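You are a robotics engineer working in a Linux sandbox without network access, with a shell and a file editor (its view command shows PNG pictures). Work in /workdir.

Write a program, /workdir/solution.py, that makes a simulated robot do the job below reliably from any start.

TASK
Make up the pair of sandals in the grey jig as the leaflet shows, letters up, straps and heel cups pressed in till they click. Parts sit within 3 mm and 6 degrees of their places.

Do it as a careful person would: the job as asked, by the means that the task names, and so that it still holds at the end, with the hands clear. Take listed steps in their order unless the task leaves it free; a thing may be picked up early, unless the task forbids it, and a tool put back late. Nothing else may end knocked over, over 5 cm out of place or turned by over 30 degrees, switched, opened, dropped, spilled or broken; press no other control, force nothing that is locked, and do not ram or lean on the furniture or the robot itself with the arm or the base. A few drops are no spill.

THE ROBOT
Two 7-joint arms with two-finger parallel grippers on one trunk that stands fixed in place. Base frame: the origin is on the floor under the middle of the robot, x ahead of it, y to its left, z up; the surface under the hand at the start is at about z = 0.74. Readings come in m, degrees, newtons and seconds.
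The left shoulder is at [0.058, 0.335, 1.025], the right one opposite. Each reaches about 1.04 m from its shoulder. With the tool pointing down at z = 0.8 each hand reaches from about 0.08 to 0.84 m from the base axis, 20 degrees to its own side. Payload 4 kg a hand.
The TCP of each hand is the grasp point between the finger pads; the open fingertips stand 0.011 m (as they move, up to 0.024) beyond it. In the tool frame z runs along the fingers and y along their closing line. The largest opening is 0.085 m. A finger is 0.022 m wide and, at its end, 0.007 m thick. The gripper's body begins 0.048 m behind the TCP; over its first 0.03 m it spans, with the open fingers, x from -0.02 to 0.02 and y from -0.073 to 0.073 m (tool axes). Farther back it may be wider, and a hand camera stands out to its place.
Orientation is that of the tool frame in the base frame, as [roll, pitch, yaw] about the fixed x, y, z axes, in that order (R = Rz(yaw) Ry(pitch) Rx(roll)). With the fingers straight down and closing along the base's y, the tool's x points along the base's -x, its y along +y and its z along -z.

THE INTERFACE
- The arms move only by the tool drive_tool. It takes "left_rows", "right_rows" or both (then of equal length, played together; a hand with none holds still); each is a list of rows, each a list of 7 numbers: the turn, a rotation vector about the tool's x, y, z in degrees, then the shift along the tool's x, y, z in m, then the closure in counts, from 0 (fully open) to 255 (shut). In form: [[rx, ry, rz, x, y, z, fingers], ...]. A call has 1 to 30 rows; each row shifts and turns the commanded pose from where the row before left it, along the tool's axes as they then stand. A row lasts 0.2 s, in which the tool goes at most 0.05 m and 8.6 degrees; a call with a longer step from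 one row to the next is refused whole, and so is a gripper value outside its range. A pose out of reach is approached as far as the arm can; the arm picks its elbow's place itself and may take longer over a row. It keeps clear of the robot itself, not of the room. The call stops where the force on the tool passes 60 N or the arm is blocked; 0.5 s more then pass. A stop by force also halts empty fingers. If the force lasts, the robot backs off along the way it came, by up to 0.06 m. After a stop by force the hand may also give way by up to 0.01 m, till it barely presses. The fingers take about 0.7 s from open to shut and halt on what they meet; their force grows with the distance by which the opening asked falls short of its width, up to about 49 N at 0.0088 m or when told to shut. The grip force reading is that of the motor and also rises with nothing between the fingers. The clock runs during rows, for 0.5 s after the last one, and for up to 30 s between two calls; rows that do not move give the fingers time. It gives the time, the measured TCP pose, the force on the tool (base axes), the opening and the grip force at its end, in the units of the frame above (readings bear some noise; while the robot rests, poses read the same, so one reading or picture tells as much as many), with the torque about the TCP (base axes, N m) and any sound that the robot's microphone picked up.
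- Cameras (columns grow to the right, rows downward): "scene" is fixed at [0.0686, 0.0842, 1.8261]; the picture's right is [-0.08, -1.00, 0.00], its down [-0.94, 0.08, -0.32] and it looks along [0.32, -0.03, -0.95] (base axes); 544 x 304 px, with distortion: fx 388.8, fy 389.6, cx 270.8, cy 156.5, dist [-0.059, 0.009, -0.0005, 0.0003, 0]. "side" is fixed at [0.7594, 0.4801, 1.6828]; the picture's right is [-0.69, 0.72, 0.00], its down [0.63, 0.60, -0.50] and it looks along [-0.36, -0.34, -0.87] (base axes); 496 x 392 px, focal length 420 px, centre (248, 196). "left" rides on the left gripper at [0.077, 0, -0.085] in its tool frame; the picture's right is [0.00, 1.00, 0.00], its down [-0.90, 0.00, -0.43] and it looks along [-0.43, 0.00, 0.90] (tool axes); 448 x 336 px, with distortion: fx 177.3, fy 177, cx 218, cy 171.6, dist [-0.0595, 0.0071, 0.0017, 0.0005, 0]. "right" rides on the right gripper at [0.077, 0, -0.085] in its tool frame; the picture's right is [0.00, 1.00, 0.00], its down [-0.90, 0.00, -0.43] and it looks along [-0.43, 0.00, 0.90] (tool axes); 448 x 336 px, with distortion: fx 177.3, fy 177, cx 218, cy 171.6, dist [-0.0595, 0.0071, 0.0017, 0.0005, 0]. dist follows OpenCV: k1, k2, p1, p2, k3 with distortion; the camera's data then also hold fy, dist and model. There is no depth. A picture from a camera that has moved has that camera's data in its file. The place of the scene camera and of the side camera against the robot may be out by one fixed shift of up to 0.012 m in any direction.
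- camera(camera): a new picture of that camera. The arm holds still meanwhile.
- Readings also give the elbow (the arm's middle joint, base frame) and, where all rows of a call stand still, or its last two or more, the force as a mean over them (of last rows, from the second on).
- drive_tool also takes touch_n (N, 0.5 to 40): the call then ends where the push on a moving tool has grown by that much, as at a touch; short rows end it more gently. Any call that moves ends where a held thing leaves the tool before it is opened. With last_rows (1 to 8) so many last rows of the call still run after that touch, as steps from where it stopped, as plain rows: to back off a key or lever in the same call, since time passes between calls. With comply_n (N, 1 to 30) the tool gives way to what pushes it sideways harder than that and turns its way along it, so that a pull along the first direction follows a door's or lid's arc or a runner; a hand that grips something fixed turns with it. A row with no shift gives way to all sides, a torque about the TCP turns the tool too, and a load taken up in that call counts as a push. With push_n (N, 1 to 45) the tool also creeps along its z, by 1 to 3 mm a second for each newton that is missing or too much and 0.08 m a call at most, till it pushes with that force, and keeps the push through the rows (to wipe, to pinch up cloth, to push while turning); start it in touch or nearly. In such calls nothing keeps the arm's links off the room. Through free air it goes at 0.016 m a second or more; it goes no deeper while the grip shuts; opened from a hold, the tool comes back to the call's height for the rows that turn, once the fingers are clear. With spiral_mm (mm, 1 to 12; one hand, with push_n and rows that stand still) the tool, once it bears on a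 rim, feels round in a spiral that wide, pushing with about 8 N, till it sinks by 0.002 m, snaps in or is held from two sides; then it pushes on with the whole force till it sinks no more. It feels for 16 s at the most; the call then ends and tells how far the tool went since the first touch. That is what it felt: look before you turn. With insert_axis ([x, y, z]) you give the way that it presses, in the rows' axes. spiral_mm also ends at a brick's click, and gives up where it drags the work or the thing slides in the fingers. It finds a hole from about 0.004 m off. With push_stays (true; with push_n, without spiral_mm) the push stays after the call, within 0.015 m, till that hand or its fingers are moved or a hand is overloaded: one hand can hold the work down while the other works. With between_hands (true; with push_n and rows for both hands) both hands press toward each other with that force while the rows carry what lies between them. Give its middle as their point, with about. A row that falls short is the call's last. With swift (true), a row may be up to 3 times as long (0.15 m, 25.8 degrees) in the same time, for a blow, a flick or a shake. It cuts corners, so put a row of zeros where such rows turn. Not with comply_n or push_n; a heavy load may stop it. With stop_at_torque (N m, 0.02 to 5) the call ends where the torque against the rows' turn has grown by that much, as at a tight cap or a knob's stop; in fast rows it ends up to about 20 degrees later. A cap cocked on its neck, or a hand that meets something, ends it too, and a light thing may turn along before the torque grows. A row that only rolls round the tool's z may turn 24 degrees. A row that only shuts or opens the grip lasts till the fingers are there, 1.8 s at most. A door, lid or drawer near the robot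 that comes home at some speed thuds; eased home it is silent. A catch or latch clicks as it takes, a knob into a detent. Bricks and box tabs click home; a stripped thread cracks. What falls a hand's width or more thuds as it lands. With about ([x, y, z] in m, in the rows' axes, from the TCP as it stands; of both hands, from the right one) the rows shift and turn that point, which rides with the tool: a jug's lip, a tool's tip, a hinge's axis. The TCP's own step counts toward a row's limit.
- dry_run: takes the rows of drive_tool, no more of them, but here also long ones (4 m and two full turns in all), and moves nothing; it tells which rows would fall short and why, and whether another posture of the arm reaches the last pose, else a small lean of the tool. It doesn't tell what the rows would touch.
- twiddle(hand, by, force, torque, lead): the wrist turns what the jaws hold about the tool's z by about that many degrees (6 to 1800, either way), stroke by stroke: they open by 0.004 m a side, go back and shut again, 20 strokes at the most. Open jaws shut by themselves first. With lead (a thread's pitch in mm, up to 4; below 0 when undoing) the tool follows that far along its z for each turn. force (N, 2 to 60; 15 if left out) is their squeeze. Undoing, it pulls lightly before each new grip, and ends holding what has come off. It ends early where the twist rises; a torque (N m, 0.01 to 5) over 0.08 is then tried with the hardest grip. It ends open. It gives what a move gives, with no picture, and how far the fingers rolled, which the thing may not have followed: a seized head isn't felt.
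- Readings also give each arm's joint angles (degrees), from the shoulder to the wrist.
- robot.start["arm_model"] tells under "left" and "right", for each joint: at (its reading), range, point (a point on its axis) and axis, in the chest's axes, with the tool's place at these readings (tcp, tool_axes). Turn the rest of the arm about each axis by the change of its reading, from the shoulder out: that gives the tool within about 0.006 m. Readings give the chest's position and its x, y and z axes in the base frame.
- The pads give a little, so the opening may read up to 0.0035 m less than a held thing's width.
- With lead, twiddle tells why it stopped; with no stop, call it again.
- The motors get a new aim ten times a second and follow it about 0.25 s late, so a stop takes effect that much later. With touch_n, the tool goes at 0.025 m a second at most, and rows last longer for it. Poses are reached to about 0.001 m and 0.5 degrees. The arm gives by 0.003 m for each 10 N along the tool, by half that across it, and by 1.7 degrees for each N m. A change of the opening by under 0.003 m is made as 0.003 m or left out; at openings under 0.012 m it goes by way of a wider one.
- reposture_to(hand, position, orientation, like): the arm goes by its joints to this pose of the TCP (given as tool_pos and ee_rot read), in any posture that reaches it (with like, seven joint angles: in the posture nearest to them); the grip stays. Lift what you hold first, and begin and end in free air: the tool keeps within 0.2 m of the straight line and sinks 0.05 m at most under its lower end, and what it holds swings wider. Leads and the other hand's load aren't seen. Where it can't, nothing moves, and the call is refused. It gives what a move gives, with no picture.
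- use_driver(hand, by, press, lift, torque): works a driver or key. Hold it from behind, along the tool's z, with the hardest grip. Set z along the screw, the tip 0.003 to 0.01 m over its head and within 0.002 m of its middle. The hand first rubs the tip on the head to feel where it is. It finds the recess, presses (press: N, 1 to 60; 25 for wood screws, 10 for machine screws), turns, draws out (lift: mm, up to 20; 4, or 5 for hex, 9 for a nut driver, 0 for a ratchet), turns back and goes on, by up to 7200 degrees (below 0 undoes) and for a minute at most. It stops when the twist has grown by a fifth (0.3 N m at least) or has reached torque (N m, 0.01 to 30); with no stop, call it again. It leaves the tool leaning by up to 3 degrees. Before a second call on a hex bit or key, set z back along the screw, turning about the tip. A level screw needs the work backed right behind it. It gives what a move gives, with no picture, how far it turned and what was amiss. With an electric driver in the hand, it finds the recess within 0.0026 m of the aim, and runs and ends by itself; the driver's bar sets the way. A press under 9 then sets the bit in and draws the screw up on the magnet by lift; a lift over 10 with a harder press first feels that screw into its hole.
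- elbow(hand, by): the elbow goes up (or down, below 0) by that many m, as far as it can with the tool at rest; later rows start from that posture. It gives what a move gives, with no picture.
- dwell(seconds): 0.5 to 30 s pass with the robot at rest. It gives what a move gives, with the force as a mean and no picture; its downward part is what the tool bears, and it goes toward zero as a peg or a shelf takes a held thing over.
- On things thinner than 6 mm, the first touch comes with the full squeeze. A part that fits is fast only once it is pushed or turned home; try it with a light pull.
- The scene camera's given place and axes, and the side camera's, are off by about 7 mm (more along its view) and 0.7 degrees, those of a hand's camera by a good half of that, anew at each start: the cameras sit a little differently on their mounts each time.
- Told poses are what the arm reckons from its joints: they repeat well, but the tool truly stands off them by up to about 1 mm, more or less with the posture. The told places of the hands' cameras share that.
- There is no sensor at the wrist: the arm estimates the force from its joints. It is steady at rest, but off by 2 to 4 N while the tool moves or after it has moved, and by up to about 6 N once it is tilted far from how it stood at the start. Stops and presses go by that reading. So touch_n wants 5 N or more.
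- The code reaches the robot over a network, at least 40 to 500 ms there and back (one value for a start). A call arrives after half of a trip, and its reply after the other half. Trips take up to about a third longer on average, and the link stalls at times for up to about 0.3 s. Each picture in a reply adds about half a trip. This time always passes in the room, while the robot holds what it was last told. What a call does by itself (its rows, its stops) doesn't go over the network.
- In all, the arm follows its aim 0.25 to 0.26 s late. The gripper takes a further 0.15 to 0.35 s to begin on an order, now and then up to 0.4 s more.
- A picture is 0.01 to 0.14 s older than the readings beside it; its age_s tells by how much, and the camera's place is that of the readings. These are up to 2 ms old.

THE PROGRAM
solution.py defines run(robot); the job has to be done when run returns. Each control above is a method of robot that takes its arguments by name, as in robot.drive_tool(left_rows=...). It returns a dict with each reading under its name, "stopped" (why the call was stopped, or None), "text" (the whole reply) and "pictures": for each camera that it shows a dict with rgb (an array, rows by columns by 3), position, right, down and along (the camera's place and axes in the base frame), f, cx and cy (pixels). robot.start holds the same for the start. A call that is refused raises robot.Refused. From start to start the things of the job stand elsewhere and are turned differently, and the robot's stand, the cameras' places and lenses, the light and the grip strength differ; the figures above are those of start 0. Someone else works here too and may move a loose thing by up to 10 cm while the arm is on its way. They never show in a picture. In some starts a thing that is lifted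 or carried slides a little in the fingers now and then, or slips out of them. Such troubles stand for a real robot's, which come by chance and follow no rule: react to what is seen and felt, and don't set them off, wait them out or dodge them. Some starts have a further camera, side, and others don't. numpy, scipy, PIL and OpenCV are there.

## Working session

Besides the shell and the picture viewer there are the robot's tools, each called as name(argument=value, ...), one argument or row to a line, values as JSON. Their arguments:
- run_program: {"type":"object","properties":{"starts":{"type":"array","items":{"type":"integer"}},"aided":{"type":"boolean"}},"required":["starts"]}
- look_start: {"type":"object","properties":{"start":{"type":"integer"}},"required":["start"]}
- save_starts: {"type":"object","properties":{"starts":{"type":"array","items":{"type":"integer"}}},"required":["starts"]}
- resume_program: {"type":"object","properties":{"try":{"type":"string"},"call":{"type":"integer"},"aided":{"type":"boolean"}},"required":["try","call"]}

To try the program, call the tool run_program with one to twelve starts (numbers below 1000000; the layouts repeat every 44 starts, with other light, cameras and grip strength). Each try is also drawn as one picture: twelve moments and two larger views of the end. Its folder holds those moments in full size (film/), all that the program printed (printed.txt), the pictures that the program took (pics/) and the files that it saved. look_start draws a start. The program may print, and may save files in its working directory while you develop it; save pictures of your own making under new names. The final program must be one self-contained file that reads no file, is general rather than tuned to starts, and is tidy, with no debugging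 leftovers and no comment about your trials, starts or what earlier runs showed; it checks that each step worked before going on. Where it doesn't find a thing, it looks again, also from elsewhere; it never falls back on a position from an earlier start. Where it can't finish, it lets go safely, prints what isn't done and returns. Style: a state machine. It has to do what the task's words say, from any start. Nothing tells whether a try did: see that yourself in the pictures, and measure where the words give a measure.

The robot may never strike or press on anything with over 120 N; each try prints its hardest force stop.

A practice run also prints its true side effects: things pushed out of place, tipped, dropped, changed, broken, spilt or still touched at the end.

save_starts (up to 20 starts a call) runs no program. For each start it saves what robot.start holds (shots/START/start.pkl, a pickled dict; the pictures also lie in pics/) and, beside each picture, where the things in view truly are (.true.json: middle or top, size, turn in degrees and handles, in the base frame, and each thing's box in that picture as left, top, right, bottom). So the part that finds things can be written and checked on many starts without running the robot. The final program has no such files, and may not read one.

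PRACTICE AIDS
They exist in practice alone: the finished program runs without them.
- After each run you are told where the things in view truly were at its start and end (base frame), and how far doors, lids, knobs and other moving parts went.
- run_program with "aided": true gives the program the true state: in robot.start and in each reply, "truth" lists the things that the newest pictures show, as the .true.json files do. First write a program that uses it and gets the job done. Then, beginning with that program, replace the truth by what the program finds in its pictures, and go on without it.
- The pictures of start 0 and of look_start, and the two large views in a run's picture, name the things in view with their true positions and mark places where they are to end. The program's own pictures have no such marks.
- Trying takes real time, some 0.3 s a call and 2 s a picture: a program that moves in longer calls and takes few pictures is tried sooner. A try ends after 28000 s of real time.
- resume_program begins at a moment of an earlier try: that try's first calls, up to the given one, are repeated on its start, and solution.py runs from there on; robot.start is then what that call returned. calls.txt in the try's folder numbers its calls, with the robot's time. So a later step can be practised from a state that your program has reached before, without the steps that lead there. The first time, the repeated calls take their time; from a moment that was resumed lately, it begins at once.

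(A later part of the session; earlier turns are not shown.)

```bash
cd /workdir; cat src/20_vision.py src/30_find.py
```

```text
# ---------------------------------------------------------------- pictures

# Each colour's hue, saturation and brightness: where the likeness rises from and to, and falls from and to.
ANY, LIT = (-900, -800, 800, 900), (0.05, 0.12, 8, 9)
COLOURS = {"red": ((-25, -12, 10, 19), (0.25, 0.55, 2, 3), LIT),
           "orange": ((12, 18, 27, 32), (0.53, 0.68, 2, 3), LIT),
           "yellow": ((33, 41, 58, 70), (0.42, 0.62, 2, 3), LIT),
           "green": ((88, 118, 160, 180), (0.2, 0.4, 2, 3), LIT),
           "blue": ((206, 217, 240, 260), (0.12, 0.42, 2, 3), LIT),
           "black": (ANY, (-2, -1, 0.15, 0.35), (-2, -1, 0.2, 0.45)),
           "white": (ANY, (-2, -1, 0.22, 0.36), (0.3, 0.8, 8, 9)),
           "cork": ((23, 29, 36, 42), (0.35, 0.5, 2, 3), LIT),
           "grey": (ANY, (-2, -1, 0.14, 0.28), (0.15, 0.3, 8, 9)),
           "tan": ((26, 34, 55, 70), (0.12, 0.25, 0.5, 0.6), LIT),
           "slate": ((180, 198, 220, 240), (0.12, 0.25, 2, 3), LIT)}
JIG_COLOUR = np.array([0.537, 0.569, 0.543])


def likeness(rgb, colour):
    """How well each pixel of a float picture has the colour, from 0 to 1."""
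    hue, saturation, value = cv2.split(cv2.cvtColor(rgb, cv2.COLOR_RGB2HSV))
    channels = (hue + 60) % 360 - 60, saturation + (value - 0.5) / 4, value  # highlights are paler
    return np.minimum.reduce([np.interp(channel, knots, (0, 1, 1, 0))
                              for channel, knots in zip(channels, COLOURS[colour])])


class Camera:
    """What has been learnt about one hand's camera: its true mount, its colour balance and where
    it sees the bench. Every other pose is given in the bench's frame."""

    def __init__(self):
        self.mount, self.gains, self.bench = CAMERA_MOUNT, np.ones(3, np.float32), shift(AHEAD)


@dataclass
class Edges:
    """Points on a shape's edges, how their pictures move across the edge as they move (px per mm),
    and how far off the edge was seen (px, nan where none was)."""
    points: np.ndarray
    slopes: np.ndarray
    gaps: np.ndarray

    @staticmethod
    def joined(many):
        return Edges(*(np.concatenate(column) for column in zip(*((e.points, e.slopes, e.gaps) for e in many))))

    def jacobian(self, pivot):
        return np.hstack([np.radians(np.cross(self.points - pivot, self.slopes)), self.slopes])

    def support(self, within=1.2):
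        """The share of the points whose edge is seen where it should be."""
        return np.sum(np.abs(self.gaps) < within) / max(len(self.gaps), 12)


class View:
    """One picture of a hand's camera."""

    def __init__(self, picture, camera, opening):
        self.camera, self.opening, self.raw = camera, opening, np.asarray(picture["rgb"])
        told = frame(picture["right"], picture["down"], picture["along"], 1000 * np.array(picture["position"]))
        self.tool_in_base = rigid(told) @ inverse(CAMERA_MOUNT)
        self.focal = np.array([picture["f"], picture.get("fy", picture["f"])])
        self.middle = np.array([picture["cx"], picture["cy"]]) - 0.5
        self.lens = np.array(picture.get("dist", np.zeros(5)), float)
        self.size = np.array(self.raw.shape[1::-1])

    @property
    def tool(self):
        return inverse(self.camera.bench) @ self.tool_in_base

    @property
    def pose(self):
        return self.tool @ self.camera.mount

    @property
    def eye(self):
        return self.pose[:3, 3]

    @cached_property
    def rgb(self):
        return cv2.GaussianBlur(self.raw.astype(np.float32) / 255, (0, 0), 0.5)

    @cached_property
    def past_hand(self):
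        """A mask of the pixels that surely show something else than the hand."""
        hand = Shape([corners(limits) for limits in gripper_boxes(self.opening)[:FRONT_BOXES]])
        return 1 - cv2.dilate(self.silhouette(hand, self.tool)[0], np.ones((13, 13), np.uint8))

    def mask(self, colour):
        return (likeness(self.rgb * self.camera.gains, colour) > 0.5).astype(np.uint8)

    def sample(self, pixels):
        pixels = np.clip(pixels, -9, 9999).astype(np.float32)
        colours = cv2.remap(self.rgb, pixels, None, cv2.INTER_CUBIC, borderMode=cv2.BORDER_REPLICATE)
        return np.maximum(colours, 0) * self.camera.gains

    def distortion(self, flat):
        k1, k2, p1, p2, k3 = self.lens
        x, y = flat[..., 0], flat[..., 1]
        r = x * x + y * y
        radial = r * (k1 + r * (k2 + r * k3))
        return np.stack([x * radial + 2 * p1 * x * y + p2 * (r + 2 * x * x),
                         y * radial + 2 * p2 * x * y + p1 * (r + 2 * y * y)], axis=-1)

    def project(self, points):
        local = moved(inverse(self.pose), points)
        flat = np.clip(local[..., :2] / np.maximum(local[..., 2:], 1), -3, 3)
        return (flat + self.distortion(flat)) * self.focal + self.middle

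    def rays(self, pixels):
        seen = flat = (np.asarray(pixels) - self.middle) / self.focal
        for _ in range(8):
            flat = seen - self.distortion(flat)
        return unit(np.insert(flat, 2, 1, axis=-1) @ self.pose[:3, :3].T)

    def in_picture(self, points):
        pixels = self.project(points)
        return np.all((pixels > 2) & (pixels < self.size - 3), axis=-1)

    def sees(self, points, screens=()):
        """Which points are in the picture and hidden neither by the hand nor by the screens,
        each of which is a pose with boxes."""
        seen = self.in_picture(points)
        for pose, boxes in [(self.tool, gripper_boxes(self.opening)[:FRONT_BOXES]), *screens]:
            back = inverse(pose)
            seen[seen] = ~behind_boxes(moved(back, self.eye), moved(back, points[seen]), boxes)
        return seen

    def silhouette(self, shape, pose, zoom=1):
        """The shape's mask, its vertices in that mask, and the sides of its pieces' outlines."""
        pixels = (self.project(moved(pose, shape.vertices)) * zoom).astype(np.float32)
        fixed = np.round(pixels * 16).astype(np.int32)
        mask, sides = np.zeros(self.size[::-1] * zoom, np.uint8), []
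        for first, end in zip(shape.starts, shape.starts[1:]):
            hull = (first + cv2.convexHull(pixels[first:end], returnPoints=False)[:, 0]).tolist()
            cv2.fillConvexPoly(mask, fixed[hull], 1, shift=4)
            sides += zip(hull, hull[1:] + hull[:1])
        return mask, pixels, np.array(sides)

    def outline(self, shape, pose):
        """Points on the shape's outline, and the outward directions there in the picture."""
        zoom = 3
        mask, pixels, sides = self.silhouette(shape, pose, zoom)
        run = np.r_[0, np.cumsum(length(pixels[sides[:, 1]] - pixels[sides[:, 0]]))]
        stations = np.arange(0.5, run[-1], max(1.5 * zoom, run[-1] / 1500))
        side = np.searchsorted(run, stations) - 1
        share = ((stations - run[side]) / (run[side + 1] - run[side]))[:, None]
        a, b = sides[side].T
        along = pixels[b] - pixels[a]
        normals = unit(along[:, ::-1] * (1, -1))
        free = np.ones(len(a), bool)
        for step in (0.7, 2.0):
            probe = np.round(pixels[a] + share * along + normals * step * zoom).astype(int)
            free &= mask[tuple(np.clip(probe, 0, self.size * zoom - 1).T[::-1])] == 0
        points = shape.vertices[a] + share * (shape.vertices[b] - shape.vertices[a])
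        return moved(pose, points[free]), normals[free]

    def facing_marks(self, marks, pose):
        """The marks that face the camera: points, outward directions in the picture, contrasts."""
        points = moved(pose, marks[:, :3])
        outward, face = marks[:, 3:6] @ pose[:3, :3].T, marks[:, 6:9] @ pose[:3, :3].T
        along = self.project(points + 0.5 * np.cross(outward, face)) - self.project(points)
        facing = np.sum(unit(self.eye - points) * face, axis=1) > 0.2
        return points[facing], unit(along[:, ::-1] * (1, -1))[facing], marks[facing, 9]

    def edges(self, shape, pose, reach, screens=(), on_hand=False):
        """Looks for the shape's edges within reach (px) of where the pose puts them."""
        marks, (rim, rim_normals) = shape.marks, (np.zeros((0, 3)), np.zeros((0, 2)))
        if marks is None:
            sight = unit(moved(inverse(pose), self.eye) - shape.centre)
            marks, (rim, rim_normals) = shape.creases[shape.creases[:, 3:6] @ sight > 0.25], self.outline(shape, pose)
        points, normals, contrast = self.facing_marks(marks, pose)
        points, normals = np.vstack([rim, points]), np.vstack([rim_normals, normals])
        seen = self.in_picture(points) if on_hand else self.sees(points, screens)
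        points, normals, contrast = points[seen], normals[seen], np.r_[np.zeros(len(rim)), contrast][seen, None]
        if not len(points):
            return Edges(points, points, np.zeros(0))
        steps = np.arange(-reach - 1.5, reach + 1.6, 0.5)
        colours = self.sample(self.project(points)[:, None] + normals[:, None] * steps[:, None])
        change = np.gradient(colours, axis=1) / (colours.mean(axis=(1, 2), keepdims=True) + 0.08)
        brightness = change.mean(axis=2)
        tint = length(change - brightness[..., None])
        strength = np.where(contrast == 0, np.hypot(brightness, tint), contrast * brightness)
        merit = np.sqrt(np.abs(strength[:, 3:-3]))
        if on_rim := seen[:len(rim)].sum():
            like = likeness(colours[:on_rim], shape.colour)
            merit[:on_rim] *= np.maximum(like[:, :-6], like[:, 1:-5]) - np.minimum(like[:, 5:-1], like[:, 6:]) > 0.35
        gaps = best_peaks(strength[:, 2:-2], merit, steps[3:-3])
        local = moved(inverse(self.pose), points)
        slopes = np.column_stack([normals, -np.sum(normals * local[:, :2], axis=1) / local[:, 2]])
        return Edges(points, (slopes * self.focal[0] / local[:, 2:]) @ self.pose[:3, :3].T, gaps)


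def best_peaks(strength, merit, steps):
    """For each profile of edge strength, the step of the nearby peak with most merit."""
    before, here, after = strength[:, :-2], strength[:, 1:-1], strength[:, 2:]
    merit = merit * (here >= before) * (here > after) * (here > 0.015) * np.exp(-(steps / (steps[-1] + 1)) ** 2)
    best = np.arange(len(merit)), merit.argmax(axis=1)
    bend = np.minimum(before[best] - 2 * here[best] + after[best], -1e-9)
    return np.where(merit[best] > 0, steps[best[1]] + 0.25 * (before[best] - after[best]) / bend, np.nan)


def robust_step(jacobian, gaps, scale, stiffness, strain=0.0):
    """The least-squares step that closes the gaps, with little regard for those far beyond the
    scale, against springs of that stiffness that already bear the strain."""
    found = np.isfinite(gaps)
    jacobian, gaps, step = jacobian[found], gaps[found], np.zeros(jacobian.shape[1])
    for _ in range(4):
        weighted = jacobian.T / (1 + ((gaps - jacobian @ step) / scale) ** 2)
        step = np.linalg.solve(weighted @ jacobian + np.diag(stiffness), weighted @ gaps - stiffness * strain)
    return step


# How stiffly a pose keeps to its first guess, for turns about and shifts along x, y, z.
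FREE = np.zeros(6)
LEVEL = np.array([1e6, 1e6, 20, 2, 2, 10])
HELD = np.array([8, 8, 8, 25, 10, 25])
SLIDING = np.array([2, 0.3, 2, 1, 5, 1])
DAMPING = np.array([0.05, 0.05, 0.05, 0.3, 0.3, 0.3])
COARSE, FINE = (9, 7, 5, 4, 3), (3, 2, 2)


def fit(shape, pose, views, screens=(), reaches=COARSE + FINE, stiffness=FREE, axes=ORIGIN):
    """Draws the shape's pose onto its edges in the views; gives the pose and those edges."""
    axes, offset, springs = np.kron(np.eye(2), axes[:3, :3]), np.zeros(6), stiffness + DAMPING
    for reach in reaches:
        edges = Edges.joined([view.edges(shape, pose, reach, screens) for view in views])
        pivot = moved(pose, shape.centre)
        with_swelling = np.column_stack([edges.jacobian(pivot) @ axes, np.ones(len(edges.gaps))])
        step = robust_step(with_swelling, edges.gaps, reach / 4, np.r_[springs, 10 if reach < 4 else 1e3],
                           np.r_[offset * stiffness / springs, 0])[:6]
        pose, offset = nudged(pose, axes @ step, pivot), offset + step
    return pose, Edges.joined([view.edges(shape, pose, 2, screens) for view in views])


def fit_hold(shape, hold, view):
    """A held shape's pose in the tool's frame. It counts as having slid only if that fits clearly better."""
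    squash = inverse(hold) @ np.diag([1, shape.squeezed, 1, 1]) @ hold
    slides = [ORIGIN] + [shift(x, 0, z) @ turn(Y, pitch) for x in (-7, 7) for z in (-5, 5) for pitch in (-15, 15)]
    pose, edges = fit(shape, view.tool @ hold @ squash, [view], (), FINE, HELD, view.tool)
    to_beat = max(edges.support() + 0.15, shape.least_support)
    for slide in slides:
        if to_beat < (1 if slide is ORIGIN else shape.least_support + 0.25):
            other, edges = fit(shape, view.tool @ slide @ hold @ squash, [view], (), COARSE + FINE, SLIDING, view.tool)
            if edges.support() > to_beat:
                pose, to_beat = other, edges.support() + 0.05
    return inverse(view.tool) @ pose @ inverse(squash)


def rough_mount(view):
    """The shift of the camera on its mount that best explains where the fingertips show."""
    marks = pad_shape(view.opening).marks
    offsets = lattice(box((-9, 9), (-9, 9), (-12, 12)), 0.9)
    inside, outside = (view.sample(view.project(moved(view.tool, points - offsets[:, None]))).mean(axis=2)
                       for points in (marks[:, :3] - marks[:, 3:6], marks[:, :3] + marks[:, 3:6]))
    contrast = np.clip((inside - outside) / (inside + outside + 0.02), -0.1, 0.25)
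    evenness = np.abs(inside / (np.median(inside, axis=1, keepdims=True) + 1e-3) - 1).clip(0, 1)
    return shift(offsets[(contrast - 0.1 * evenness).mean(axis=1).argmax()]) @ view.camera.mount


def calibrate(camera, views):
    """Fits the camera's mount to the fingertips and, with it, the bench's pose to the fixtures;
    sets the gains so that the jig shows in its own grey. Tells whether the fixtures were seen."""
    stiffness = np.r_[np.full(3, 4.0), np.full(3, 0.2), 1e7, 1e7, np.full(4, 0.01)]
    camera.mount, guess = CAMERA_MOUNT, camera.bench
    camera.mount = rough_mount(views[0])
    for reach in (9, 7, 5, 4, 3, 2, 2, 2):
        rows, gaps = [], []
        for view in views:
            axes = np.kron(np.eye(2), view.pose[:3, :3])
            pads = view.edges(pad_shape(view.opening), view.tool, 3, on_hand=True)
            fixtures = view.edges(BENCH, ORIGIN, reach)
            rows += [np.hstack([-pads.jacobian(view.eye) @ axes, np.zeros((len(pads.gaps), 6))]),
                     np.hstack([-fixtures.jacobian(view.eye) @ axes, fixtures.jacobian(0)])]
            gaps += [pads.gaps, fixtures.gaps]
        error = inverse(CAMERA_MOUNT) @ camera.mount
        strain = np.r_[rotation_vector(error), error[:3, 3], np.zeros(6)]
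        step = robust_step(np.vstack(rows), np.concatenate(gaps), reach / 5, stiffness, strain)
        camera.mount = camera.mount @ shift(step[3:6]) @ turn(step[:3])
        camera.bench = camera.bench @ shift(step[9:]) @ turn(step[6:9])
    if Edges.joined([view.edges(BENCH, ORIGIN, 2) for view in views]).support() < 0.55:
        camera.mount, camera.bench = CAMERA_MOUNT, guess
        return False
    points = lattice(box((-100, 100), (-110, 110), (12, 12)), 12)
    colours = np.vstack([view.sample(view.project(points)[None])[0][view.sees(points)] for view in views])
    camera.gains = (camera.gains * JIG_COLOUR / np.median(colours, axis=0)).astype(np.float32)
    return True


# ---------------------------------------------------------------- finding things

class TopView:
    """The pictures laid onto a level plane, each spot from the one that sees it most steeply."""

    def __init__(self, views, limits, height, pitch):
        self.corner, self.pitch = np.r_[limits[0, :2], height], pitch
        cells = np.indices(((limits[1] - limits[0])[:2] / pitch).astype(int)).transpose(1, 2, 0)
        points = self.corner + np.insert(cells * pitch, 2, 0, axis=-1)
        self.rgb, steepest = np.zeros(points.shape, np.float32), np.zeros(points.shape[:2])
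        for view in views:
            pixels = view.project(points).astype(np.float32)
            steep = unit(view.eye - points)[..., 2] * cv2.remap(view.past_hand, pixels, None, cv2.INTER_NEAREST)
            better = steep > np.maximum(steepest, 0.4)
            self.rgb[better], steepest[better] = view.sample(pixels)[better], steep[better]
        self.seen = steepest > 0

    def matches(self, patches, headings, count):
        """The poses at which patches, each a colour with convex pieces, stand out best."""
        half = int(max(length(piece).max() for _, pieces in patches for piece in pieces) / self.pitch) + 4
        scores = np.zeros((len(headings), *self.seen.shape), np.float32)
        for colour, pieces in patches:
            like = np.where(self.seen, likeness(self.rgb, colour), 0.2).astype(np.float32)
            for score, heading in zip(scores, headings):
                inside = np.zeros((2 * half + 1,) * 2, np.float32)
                for piece in pieces:
                    cells = np.round(moved(turn(Z, heading), piece)[:, 1::-1] / self.pitch + half)
                    cv2.fillConvexPoly(inside, cv2.convexHull(cells.astype(np.int32)), 1)
                border = cv2.dilate(inside, np.ones((7, 7), np.uint8)) - inside
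                score += cv2.filter2D(like, -1, inside / inside.sum() - border / border.sum(),
                                      borderType=cv2.BORDER_CONSTANT)
        best, poses = scores.max(axis=0), []
        while len(poses) < count and best.max() > 0.15:
            i, j = np.unravel_index(best.argmax(), best.shape)
            poses.append(shift(self.corner + (i * self.pitch, j * self.pitch, 0))
                         @ turn(Z, headings[scores[:, i, j].argmax()]))
            cv2.circle(best, (int(j), int(i)), int(60 / self.pitch), 0, -1)
        return poses


def guess_bench(views):
    """Where the jig, the holders and the racks show together."""
    patches = [(colour, [corners(limits) for limits in boxes])
               for colour, boxes in (("grey", [JIG]), ("tan", HOLDERS), ("slate", RACKS))]
    top_view = TopView(views, box((-400, 400), (-750, 750), (0, 0)), 12, 5)
    poses = top_view.matches(patches, np.arange(-45, 46, 1.5), 1)
    return poses[0] @ shift(0, 0, -12) if poses else ORIGIN


def find_leaflet(views):
    """The box in which the leaflet stands; where its foot doesn't show, all that is behind the jig."""
    top_view = TopView(views, box((130, 240), (-440, 440), (0, 0)), 0, 2)
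    paper = (likeness(top_view.rgb, "grey") + likeness(top_view.rgb, "white") > 0.5) & top_view.seen
    cells = np.argwhere(cv2.morphologyEx(paper.astype(np.uint8), cv2.MORPH_OPEN, np.ones((2, 40), np.uint8)))
    if not len(cells) or np.ptp(cells[:, 1]) < 150:
        return box((150, 450), (-400, 400), (0, LEAFLET_HEIGHT))
    low, high = top_view.corner[:2] + top_view.pitch * np.array([cells.min(axis=0), cells.max(axis=0)])
    return box((low[0] - 4, 450), (low[1] - 40, high[1] + 40), (0, LEAFLET_HEIGHT))


def views_of(point, views, count=4):
    """The nearest views that show the point."""
    around = point + ring(0, 0, 0, 20, 6)
    showing = [view for view in views if view.sees(around).mean() > 0.8]
    return sorted(showing, key=lambda view: length(view.eye - point))[:count]


def blobs(view, colour):
    """The patches of a colour over the work area: their pixels, their places and their areas."""
    mask = view.mask(colour)
    count, labels = cv2.connectedComponents(cv2.dilate(mask, np.ones((3, 3), np.uint8)))
    pixels, labels = np.argwhere(mask)[:, ::-1], labels[mask > 0]
    for label in np.flatnonzero(np.bincount(labels, minlength=count) >= 12):
        own = pixels[labels == label]
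        ray = view.rays((own.min(axis=0) + own.max(axis=0)) / 2)
        distance = (view.eye[2] - 18) / max(-ray[2], 0.1)
        place = view.eye + ray * distance
        if within(WORK_AREA, place):
            yield own, place, len(own) * (distance / view.focal[0]) ** 2 * (ray @ view.pose[:3, 2]) ** 3


def guess_poses(shape, place, sightings, count=6):
    """Poses that bring the shape's body onto patches of pixels, each given with its view. From
    many starting turns, its points and the patches' rays are drawn to their nearest partners."""
    body = thinned(shape.cloud, shape.radius / 5.5) - shape.centre
    body = body[np.linspace(0, len(body) - 1, 70).astype(int)]
    turns = Rotation.random(160, random_state=0).as_matrix()
    centres = np.tile(place, (len(turns), 1))
    sightings = [(view, view.rays(pixels[np.linspace(0, len(pixels) - 1, 70).astype(int)]))
                 for view, pixels in sightings]
    for scale, stiffness in ((30, 1e6), (15, 300), (10, 30), (8, 30), (6, 30), (5, 30), (4, 30), (3, 30), (3, 30)):
        arms = body @ turns.transpose(0, 2, 1)
        normal, pull, costs = np.diag([stiffness] * 3 + [0.3] * 3), 0, 0
        for view, rays in sightings:
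            closeness = unit(arms + centres[:, None] - view.eye) @ rays.T
            paired_arms = np.hstack([arms, np.take_along_axis(arms, closeness.argmax(axis=1)[..., None], axis=1)])
            paired_rays = np.hstack([rays[closeness.argmax(axis=2)], np.broadcast_to(rays, (len(turns), 70, 3))])
            offsets = paired_arms + centres[:, None] - view.eye
            misses = length(np.cross(offsets, paired_rays))
            costs = costs + np.log1p((misses / scale) ** 2).mean(axis=1)
            across = unit(np.cross(paired_rays, view.pose[:3, 0]))
            for direction in (across, np.cross(paired_rays, across)):
                jacobian = np.concatenate([np.cross(paired_arms, direction), direction], axis=2)
                weighted = (jacobian / (1 + (misses[..., None] / scale) ** 2)).transpose(0, 2, 1)
                normal = normal + weighted @ jacobian
                pull = pull - weighted @ np.sum(offsets * direction, axis=2, keepdims=True)
        steps = 1.4 * np.linalg.solve(normal, pull)[..., 0]
        turns, centres = Rotation.from_rotvec(steps[:, :3]).as_matrix() @ turns, centres + steps[:, 3:]
    poses = []
    for index in np.argsort(costs):
        pose = frame(*turns[index].T, centres[index]) @ shift(-shape.centre)
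        if len(poses) < count and all(shape.difference(pose, other)[1] > 20 for other in poses):
            poses.append(pose)
    return poses
```

```bash
cd /workdir; cat src/35_scene.py src/50_arm.py src/60_plan.py
```

```text
# ---------------------------------------------------------------- what is where

@dataclass(eq=False)
class Part:
    name: str
    pose: np.ndarray
    fitted: bool = False

    @property
    def shape(self):
        return SHAPES[self.name]

    @property
    def centre(self):
        return moved(self.pose, self.shape.centre)

    @property
    def cloud(self):
        return moved(self.pose, self.shape.cloud)


class Relief:
    """Heights over the bench, in cells of 1 mm."""
    CORNER, SIZE = np.array([-300, -800]), np.array([760, 1600])

    def __init__(self, parts=(), boxes=(), leaflet=None, floor=0.0):
        self.heights = np.full(self.SIZE, floor, np.float32)
        for limits in boxes:
            self.raise_to(limits, limits[1, 2])
        if leaflet is not None:
            slope = LEAFLET_SLOPE * (np.arange(self.SIZE[0]) + self.CORNER[0] - leaflet[0, 0])
            self.raise_to(leaflet, np.minimum(slope, LEAFLET_HEIGHT)[:, None])
        for part in parts:
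            np.maximum.at(self.heights, self.cells(part.cloud), part.cloud[:, 2])
        self.spread = {}

    def cells(self, points):
        return tuple(np.clip(points[..., i] + (0.5 - self.CORNER[i]), 0, self.SIZE[i] - 1).astype(int) for i in (0, 1))

    def raise_to(self, limits, heights):
        area = tuple(slice(low, high + 1) for low, high in self.cells(limits))
        self.heights[area] = np.maximum(self.heights[area], np.broadcast_to(heights, self.SIZE)[area])

    def under(self, points, radius=1):
        """The greatest height within the radius of each point."""
        if radius not in self.spread:
            kernel = length(np.indices((2 * radius + 1,) * 2).T - radius) < radius + 0.5
            self.spread[radius] = cv2.dilate(self.heights, kernel.astype(np.uint8))
        return self.spread[radius][self.cells(points)]

    def room(self, poses, points, radius):
        """For each pose, how far the points stay above everything within the radius."""
        placed = moved(poses.astype(np.float32), points.astype(np.float32))
        return (placed[..., 2] - self.under(placed, radius)).min(axis=-1)


class Scene:
    """The parts whose places are known, and the leaflet."""

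    def __init__(self):
        self.parts, self.leaflet = [], find_leaflet([])

    def named(self, name):
        return [part for part in self.parts if part.name == name]

    def loose(self, but=None):
        return [part for part in self.parts if not part.fitted and part is not but]

    def missing(self, name):
        return (1 if isinstance(SHAPES[name], Sole) else 2) - len(self.named(name))

    def relief(self, *but):
        return Relief([part for part in self.parts if part not in but], [*FIXTURES, *NEIGHBOURS], self.leaflet)

    def screens(self, point, but=None):
        """What may hide something at the point."""
        near = [(part.pose, part.shape.boxes) for part in self.parts
                if part is not but and length(part.centre - point) < part.shape.radius + 70]
        return [(pose, boxes + [[0.7], [-0.7]]) for pose, boxes in [(ORIGIN, FIXTURES), *near]]

    def best_fit(self, shape, guesses, views, but=None):
        """The best pose that the guesses lead to, and the share of its edges that is seen, less a
        penalty where it would stick in the fixtures."""
        best, fixtures = (None, 0), Relief(boxes=FIXTURES)
        for guess in guesses:
            place = moved(guess, shape.centre)
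            showing = views_of(place, views)
            if showing:
                pose, edges = fit(shape, guess, showing, self.screens(place, but))
                sunk = -fixtures.room(pose, shape.body, 0)
                best = max(best, (pose, edges.support() - np.interp(sunk, (2.5, 6), (0, 0.1))), key=lambda b: b[1])
        return best

    def refit(self, part, views):
        """Follows a part that has stayed about where it was; tells whether it has."""
        guesses = [part.pose]
        if isinstance(part.shape, Cushion):
            guesses += [shift(part.centre) @ turn(axis, 55) for axis in (Z, *ring(0, 0, 0, 1, 5))]
        pose, support = self.best_fit(part.shape, guesses, views, part)
        if support > part.shape.least_support:
            part.pose = pose
        return support > part.shape.least_support

    def coloured_things(self, shape, views):
        """Yields the best fit of the shape to each patch of its colour that no known part explains."""
        patches = [(view, *blob) for view in views for blob in blobs(view, shape.colour)
                   if not within(self.leaflet, blob[1])]
        tried = [part.centre for part in self.parts if part.shape is shape]
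        for view, _, place, area in sorted(patches, key=lambda patch: length(patch[0].eye - patch[2])):
            if 100 < area < 3.5 * shape.radius ** 2 and all(length(place - other) > shape.radius for other in tried):
                tried.append(place)
                sightings = []
                for other in views_of(place, views):
                    near = [pixels for seer, pixels, spot, _ in patches
                            if seer is other and length(spot - place) < shape.radius + 10]
                    sightings += [(other, np.vstack(near))] if near else []
                if len(sightings) > 1:
                    yield self.best_fit(shape, guess_poses(shape, place, sightings), views)

    def soles(self, shape, views):
        """Yields the best fit of a sole to each of the places that look most like it."""
        top_view = TopView(views, WORK_AREA, 24, 3)
        for guess in top_view.matches([(shape.colour, shape.pieces)], np.arange(0, 360, 6), 4):
            yield self.best_fit(shape, [guess @ shift(0, 0, -4) @ turn(X, roll) for roll in (0, 20, -20)], views)

    def search(self, name, views):
        """Adds the parts of that name which show in the views, as far as any are missing."""
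        shape = SHAPES[name]
        if self.missing(name):
            fits = (self.soles if isinstance(shape, Sole) else self.coloured_things)(shape, views)
            for pose, support in sorted(fits, key=lambda result: -result[1]):
                if support > shape.least_support and self.missing(name):
                    found = Part(name, pose)
                    if all(length(found.centre - part.centre) > shape.radius * 0.8 for part in self.named(name)):
                        self.parts.append(found)

    def update(self, parts, views):
        """Finds these parts afresh in the views, and any others that are missing."""
        for part in parts:
            if not self.refit(part, views):
                self.parts.remove(part)
        for name in reversed(SHAPES):
            self.search(name, views)


# ---------------------------------------------------------------- the arms

SHOULDER = np.array([58.0, 335.0, 1025.0])
UPPER_ARM, FOREARM, WRIST_TO_TOOL = 421.0, 314.0, 309.0
DOWN = turn(X, 180)  # fingers down, the camera on the far side
REST = np.array([330.0, 540.0, 1040.0])
REST_JOINTS = [-105, 20, -80, 100, 20, 76, 35]


def swing_and_heading(pose):
    """A tool's turn, split into the swing of its fingers from straight down and its heading."""
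    swing = unit(np.cross(-Z, pose[:3, 2])) * angle_between(-Z, pose[:3, 2])
    level = turn(-swing) @ pose
    return swing, np.degrees(np.arctan2(level[1, 0], level[0, 0]))


def sweep(start, end, long_way):
    """Tool poses on the straight line to the end; the heading goes the short or the long way round."""
    (swing, heading), (end_swing, end_heading) = swing_and_heading(start), swing_and_heading(end)
    change = wrapped(end_heading - heading)
    change -= long_way * np.copysign(360, change)
    count = int(max(abs(change), length(end_swing - swing)) / 36) + 1
    return [shift(start[:3, 3] + share * (end - start)[:3, 3]) @ turn(swing + share * (end_swing - swing))
            @ turn(Z, heading + share * change) @ DOWN for share in np.arange(1, count + 1) / count]


def in_steps(start, poses, stride, degrees):
    """The way through the poses, cut into steps no longer than these."""
    steps = []
    for end in poses:
        way, rotation = (end - start)[:3, 3], rotation_vector(inverse(start) @ end)
        count = int(max(length(way) / stride, length(rotation) / degrees)) + 1
        steps += [shift(share * way) @ start @ turn(share * rotation) for share in np.arange(1, count + 1) / count]
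        start = end
    return steps


class Arm:
    """One arm with its gripper and camera."""

    def __init__(self, robot, hand):
        self.robot, self.hand, self.camera = robot, hand, Camera()
        self.shoulder = SHOULDER * (1, SIDE[hand], 1)
        self.asked_opening, self.bias, self.clicked = OPEN, np.zeros(3), False
        self.note(robot.start)

    def note(self, reply):
        self.reply = reply
        self.position = 1000 * np.array(reply[f"{self.hand}_tool_pos"])
        axes = Rotation.from_euler("xyz", reply[f"{self.hand}_ee_rot"], degrees=True).as_matrix()
        self.tool_in_base = frame(*axes.T, self.position + self.bias)
        self.opening = 1000 * reply[f"{self.hand}_width"]
        self.twist = -SIDE[self.hand] * reply[f"{self.hand}_joint angles"][6]
        self.clicked |= "snap" in reply["text"] or "click" in reply["text"]

    @property
    def pose(self):
        return inverse(self.camera.bench) @ self.tool_in_base

    @property
    def holds(self):
        return self.asked_opening == 0 and self.opening > 0.4

    @property
    def resting_pose(self):
        return inverse(self.camera.bench) @ shift(REST * (1, SIDE[self.hand], 1)) @ DOWN

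    def rest(self):
        """Goes out of the other arm's way, into a posture far from the joints' ends."""
        position = REST * (1, SIDE[self.hand], 1) / 1000
        self.note(self.robot.reposture_to(hand=self.hand, position=position.tolist(), orientation=[180, 0, 0],
                                          like=REST_JOINTS))

    def look(self):
        view = View(self.robot.camera(camera=self.hand)["pictures"][self.hand], self.camera, self.opening)
        self.tool_in_base = view.tool_in_base
        self.bias = view.tool_in_base[:3, 3] - self.position
        return view

    def posture(self, tools):
        """For tool poses, with the elbow up and a little out: how far the wrist is from the
        shoulder, how far it is bent and how far the hand is twisted."""
        tools = self.camera.bench @ tools
        way = tools[..., :3, 3] - WRIST_TO_TOOL * tools[..., :3, 2] - self.shoulder
        span, along = length(way)[..., None], unit(way)
        level = unit(np.cross(Z, along))
        elbow_side = unit(np.cross(along, level) + 0.6 * SIDE[self.hand] * level)
        cosine = np.clip((span ** 2 + FOREARM ** 2 - UPPER_ARM ** 2) / (2 * span * FOREARM), -1, 1)
        forearm = cosine * along - np.sqrt(1 - cosine ** 2) * elbow_side
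        x, y, z = np.moveaxis(np.sum(tools[..., :3, :3] * forearm[..., None], axis=-2), -1, 0)
        return span[..., 0], np.degrees(np.arccos(np.clip(z, -1, 1))), np.degrees(np.arctan2(y, x))

    def strain(self, tools):
        """How awkward tool poses are: 0 for easy ones, infinite for those out of reach."""
        span, bend, twist = self.posture(tools)
        strain = (np.interp(span, (250, 320, 670, 722), (1, 0, 0, 1)) + np.interp(bend, (95, 115), (0, 1))
                  + np.interp(np.abs(twist), (0, 140, 180), (0, 0.1, 0.5)))
        return np.where((span > 250) & (span < 722) & (bend < 115), strain, np.inf)

    def within_reach(self, tool):
        """The tool pose, moved level toward or away from the shoulder as far as need be."""
        for _ in range(30):
            span = self.posture(tool)[0]
            wrist = moved(tool, -WRIST_TO_TOOL * Z)
            outward = unit((wrist - moved(inverse(self.camera.bench), self.shoulder)) * (1, 1, 0))
            tool = shift(outward * (np.clip(span, 265, 722) - span)) @ tool
        return tool

    def rows(self, poses):
        closure = 255 * (1 - self.asked_opening / OPEN)
        steps = [inverse(a) @ b for a, b in zip([self.pose, *poses], poses)]
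        return [np.r_[rotation_vector(step), step[:3, 3] / 1000, closure].tolist() for step in steps]

    def can_follow(self, poses):
        try:
            return "every row is in reach" in self.robot.dry_run(**{f"{self.hand}_rows": self.rows(poses)})["text"]
        except self.robot.Refused:
            return False

    def drive(self, rows, **options):
        for first in range(0, len(rows), 30):
            self.note(self.robot.drive_tool(**{f"{self.hand}_rows": rows[first:first + 30]}, **options))
            if self.reply["stopped"]:
                return False
        return True

    def follow(self, poses, stride=45, **options):
        """Moves the tool through the poses; tells whether it went all the way unstopped."""
        return self.drive(self.rows(in_steps(self.pose, poses, stride, 8)), **options)

    def feel(self, poses, touch):
        """Moves slowly through the poses, one by one, up to a touch; gives the distance left."""
        for pose in poses:
            if not self.follow([pose], stride=3, touch_n=touch):
                break
        return length((self.pose - poses[-1])[:3, 3])

    def stay(self, rows, **options):
        return self.drive([[0] * 6 + [255 * (1 - self.asked_opening / OPEN)]] * rows, **options)

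    def grip(self, opening):
        if opening != self.asked_opening:
            self.asked_opening = float(opening)
            self.stay(2 if opening else 4)


# ---------------------------------------------------------------- planning

STANDOFF = 30.0
STEEPEST_TILT = 62.0
TIP_ROOM, BODY_ROOM = 0.7, 3.0


@lru_cache(maxsize=None)
def hand_points(opening):
    """Points on the fingertips, and sparser ones on the rest of the hand."""
    def skin(limits, pitch):
        points = lattice(limits, pitch)
        return points[~within(limits, points)]
    boxes = gripper_boxes(opening)
    tips = np.vstack([skin(limits, 4.4) for limits in boxes[:TIP_BOXES]])
    tips = tips[(tips[:, 2] > fingertip(opening) - 9) | (np.abs(tips[:, 0]) > 7)]
    return tips, np.vstack([skin(limits, 16 if limits[0, 2] > -200 else 40) for limits in boxes[TIP_BOXES:]])


def hand_room(relief, tools, openings, margin=1, body=True):
    """For each tool pose, how far the hand could sink before it comes too close to anything."""
    openings = np.broadcast_to(np.round(np.minimum(openings, OPEN)), len(tools))
    room = np.zeros(len(tools))
    for opening in np.unique(openings):
        some, (tips, rest) = openings == opening, hand_points(opening)
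        room[some] = relief.room(tools[some], tips, margin) - TIP_ROOM
        if body:
            room[some] = np.minimum(room[some], relief.room(tools[some], rest, 8) - BODY_ROOM)
    return room


@lru_cache(maxsize=None)
def grasps_of(shape):
    """All the ways to hold a shape: tool poses in its frame, widths between the pads and costs."""
    grasps = []
    for pinch in shape.pinches:
        sideways = unit(np.cross(Z, pinch.axis)) if abs(pinch.axis[2]) < 0.999 else X
        base = frame(sideways, pinch.axis, np.cross(sideways, pinch.axis), np.mean(pinch.patch, axis=0))
        for pitch in pinch.pitches:
            pose = base @ turn(Y, pitch)
            patch, cloud = moved(inverse(pose), pinch.patch), moved(inverse(pose), shape.cloud)
            for aside in pinch.asides:
                lane = cloud[np.abs(cloud[:, 0] - aside) < PAD_HALF_WIDTH + 0.5]
                for depth in (-0.5, 0.7, 1.7, 2.7, 3.7, 5, 6.5, 9):
                    inset = np.minimum(PAD_HALF_WIDTH - np.abs(patch[:, 0] - aside), depth - patch[:, 2])
                    cover = np.clip(inset / 2 + 0.25, 0, 1).mean()
                    ys = lane[lane[:, 2] < depth + 0.5, 1]
                    held, others = ys[np.abs(ys) < pinch.reach], ys[np.abs(ys) >= pinch.reach]
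                    if cover > 0.35 and len(held) and np.all(np.abs(others) > pinch.reach + 4 + FINGER_THICKNESS):
                        width = np.ptp(held)
                        tool = pose @ shift(aside, held.min() + width / 2, depth - fingertip(width))
                        cost = pinch.cost + 1.6 * (1 - cover) + 0.03 * abs(aside)
                        grasps += [(tool, width, cost), (tool @ turn(Z, 180), width, cost)]
    return tuple(np.array(column) for column in zip(*grasps))


def tilt_cost(fingers_up):
    """What it costs to tilt the tool so that its fingers have this upward part."""
    tilt = np.degrees(np.arccos(np.clip(-fingers_up, -1, 1)))
    return np.where(tilt < STEEPEST_TILT, 0.003 * tilt + 0.5 * (tilt / 60) ** 2, np.inf)


@dataclass
class Plan:
    """How a part is to be taken to a goal."""
    arm: Arm
    goal: np.ndarray  # the part's pose there
    grasp: np.ndarray  # the tool's pose in the part's frame
    width: float
    opening: float
    drop: float  # how far above the goal the part is let go
    cost: float

    @property
    def release(self):
        return shift(Z * self.drop) @ self.goal @ self.grasp


class Planner:
    """Plans the moving of one part among all the others."""

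    def __init__(self, scene, part, arms, failures, without=None):
        self.part, self.shape, self.arms, self.failures = part, part.shape, arms, failures
        self.relief = scene.relief(part, without)

    def effort(self, arm, tools):
        """What tool poses cost the arm, the more the nearer they are to ones that have failed."""
        effort = arm.strain(tools) + 0.003 * np.maximum(0, -SIDE[arm.hand] * tools[:, 1, 3])
        for failed in (pose for culprit, pose in self.failures if culprit is arm):
            alike = np.sum(tools[:, :3, :3] * failed[:3, :3], axis=(1, 2)) > 1 + 2 * np.cos(np.radians(20))
            effort += 1.0 * (alike & (length(tools[:, :3, 3] - failed[:3, 3]) < 30))
        return effort

    def pickups(self, pose, goals, like):
        """The best grasps that are free where the part lies: poses, widths, openings and costs."""
        grasps, widths, costs = grasps_of(self.shape)
        ups = np.unique(np.round(goals[:, 2, :3], 2), axis=0)
        costs = costs + tilt_cost(grasps[:, :3, 2] @ pose[2, :3]) + tilt_cost(grasps[:, :3, 2] @ ups.T).min(axis=1)
        if like is not None:
            costs = costs + np.interp(length(rotation_vector(inverse(like) @ pose @ grasps)), (8, 180), (0, 6))
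        index = np.flatnonzero(np.isfinite(costs))
        index = index[hand_room(self.relief, pose @ grasps[index], widths[index], body=False) > 0]
        gaps = np.repeat((12.0, 6.0), len(index))
        index = np.tile(index, 2)
        tools, openings = pose @ grasps[index], np.minimum(widths[index] + gaps, OPEN)
        costs = costs[index] + 0.4 * (gaps < 10)
        for margin, penalty in ((1, np.inf), (2, 0.5), (4, 0.3)):
            costs[hand_room(self.relief, tools, openings, margin, body=False) < 0] += penalty
        best = np.argsort(costs)[:min(1200, np.isfinite(costs).sum())]
        for back in (0, STANDOFF):
            best = best[hand_room(self.relief, tools[best] @ shift(0, 0, -back), openings[best]) > 0]
        best = best[:400]
        return grasps[index[best]], widths[index[best]], openings[best], costs[best]

    def deliver(self, pickups, pose, goals, most_drop):
        """The best plan that takes the part from the pose to one of the goals by one of the pickups."""
        grasps, widths, openings, costs = pickups
        plans = []
        for arm in self.arms if len(grasps) else ():
            which, where = np.indices((len(grasps), len(goals))).reshape(2, -1)
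            starts, ends = pose @ grasps, goals[where] @ grasps[which]
            totals = ((costs + self.effort(arm, starts))[which] + self.effort(arm, ends)
                      + np.where(np.isfinite(tilt_cost(ends[:, 2, 2])), 0, np.inf)
                      + np.abs(arm.posture(starts)[2][which] - arm.posture(ends)[2]) / 700)
            best = np.argsort(totals)[:min(800, np.isfinite(totals).sum())]
            which, where, ends, totals = which[best], where[best], ends[best], totals[best]
            drops = -np.minimum.reduce([hand_room(self.relief, ends, openings[which], 2), np.zeros(len(best)),
                                        hand_room(self.relief, ends, widths[which] * self.shape.squeezed, 2, False)])
            totals += np.where(drops < most_drop, 0.6 * drops / most_drop, np.inf)
            if np.isfinite(totals).any():
                i = totals.argmin()
                plans.append(Plan(arm, goals[where[i]], grasps[which[i]], widths[which[i]], openings[which[i]],
                                  drops[i], totals[i]))
        return min(plans, key=lambda plan: plan.cost, default=None)

    def plan(self, pose, goal, most_drop, like=None, pickups=None):
        """The best plan from the pose to the goal, or None; like is a tool pose to keep close to."""
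        goals = goal @ self.shape.symmetries
        return self.deliver(pickups or self.pickups(pose, goals, like), pose, goals, most_drop)

    def free_rests(self):
        """Poses in which a sole would lie on a free pair of rests, each with a cost."""
        spots = [shift(50, y, 20) for y in REST_ROWS]
        return [(length(spot[:3, 3] - self.part.centre) / 900, spot) for spot in spots
                if self.relief.room(spot, self.shape.cloud, 6) > -0.5]

    def free_spots(self):
        """Poses in which the part would lie flat on a free spot off the jig, each with a cost."""
        heights = self.relief.heights
        even = (cv2.morphologyEx(heights, cv2.MORPH_GRADIENT, np.ones((3, 3), np.uint8)) == 0).astype(np.uint8)
        allowed = Relief(boxes=[BENCH_TOP, JIG], floor=-1).heights == 0
        freedom = cv2.distanceTransform(even * allowed, cv2.DIST_L2, 5)
        spots = lattice(BENCH_TOP * (1, 1, 0), 5)
        spots = spots[freedom[self.relief.cells(spots)] > 14]
        spots[:, 2] = self.relief.under(spots)
        found = []
        for heading in range(0, 1 if isinstance(self.shape, Cushion) else 360, 30):
            lying = turn(Z, heading) @ self.shape.lying @ shift(-self.shape.centre)
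            outline = moved(lying, thinned(self.shape.vertices, 4))
            margins = freedom[self.relief.cells(spots[:, None] + outline)].min(axis=1)
            costs = np.where(margins > 4, 0.04 * np.maximum(0, 20 - margins), np.inf)
            costs += length(spots - self.part.centre) / 900 + length(spots) / 1500
            for _ in range(5):
                if np.isfinite(costs).any():
                    spot = spots[costs.argmin()]
                    found.append((costs.min(), shift(spot - Z * outline[:, 2].min()) @ lying))
                    costs[length(spots - spot) < 60] = np.inf
        return sorted(found, key=lambda pair: pair[0])

    def parking(self, step=None, held=None, away=0):
        """The best plan that lays the part down at least that far away, if possible so that the
        step can go on from there. Its cost includes that of the step."""
        spots = self.free_rests() if isinstance(self.shape, Sole) else self.free_spots()
        spots = [(cost, spot) for cost, spot in spots if self.shape.difference(spot, self.part.pose)[0] > away]
        if not spots:
            return None
        most_drop = self.shape.parking_drop + (10 if held else 0)
        pickups = held or self.pickups(self.part.pose, spots[0][1] @ self.shape.symmetries, None)
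        for i, (cost, spot) in enumerate(spots):
            onward = step and i < 36 and self.plan(spot, step.goal, step.most_drop)
            spots[i] = cost + (onward.cost if onward else 6), spot
        plans = []
        for cost, spot in sorted(spots, key=lambda pair: pair[0]):
            plan = len(plans) < 6 and self.plan(self.part.pose, spot, most_drop, pickups=pickups)
            if plan:
                plan.cost += cost
                plans.append(plan)
        return min(plans, key=lambda plan: plan.cost, default=None)


def routes(arm, start, end, relief, load=None):
    """The two ways, by the sense in which the hand turns, from one tool pose up, over everything
    and down to another; the likelier one first. The load is points in the tool's frame."""
    twist = arm.twist if start is None else arm.posture(start)[2]
    start = arm.pose if start is None else start
    change = wrapped(swing_and_heading(end)[1] - swing_and_heading(start)[1])
    likely = abs(arm.posture(end)[2] - twist - change) > 180
    for long_way in (likely, not likely):
        poses = [start, *sweep(start, end, long_way)]
        samples = np.array(in_steps(start, poses, 10, 4))
        room = hand_room(relief, samples, arm.opening, 8)
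        if load is not None:
            room = np.minimum(room, relief.room(samples, load, 8))
        cruise = np.max(samples[:, 2, 3] + 12 - room, where=room < 12, initial=-np.inf)
        yield [shift(Z * max(0, cruise - pose[2, 3])) @ pose for pose in poses] + [end]
```

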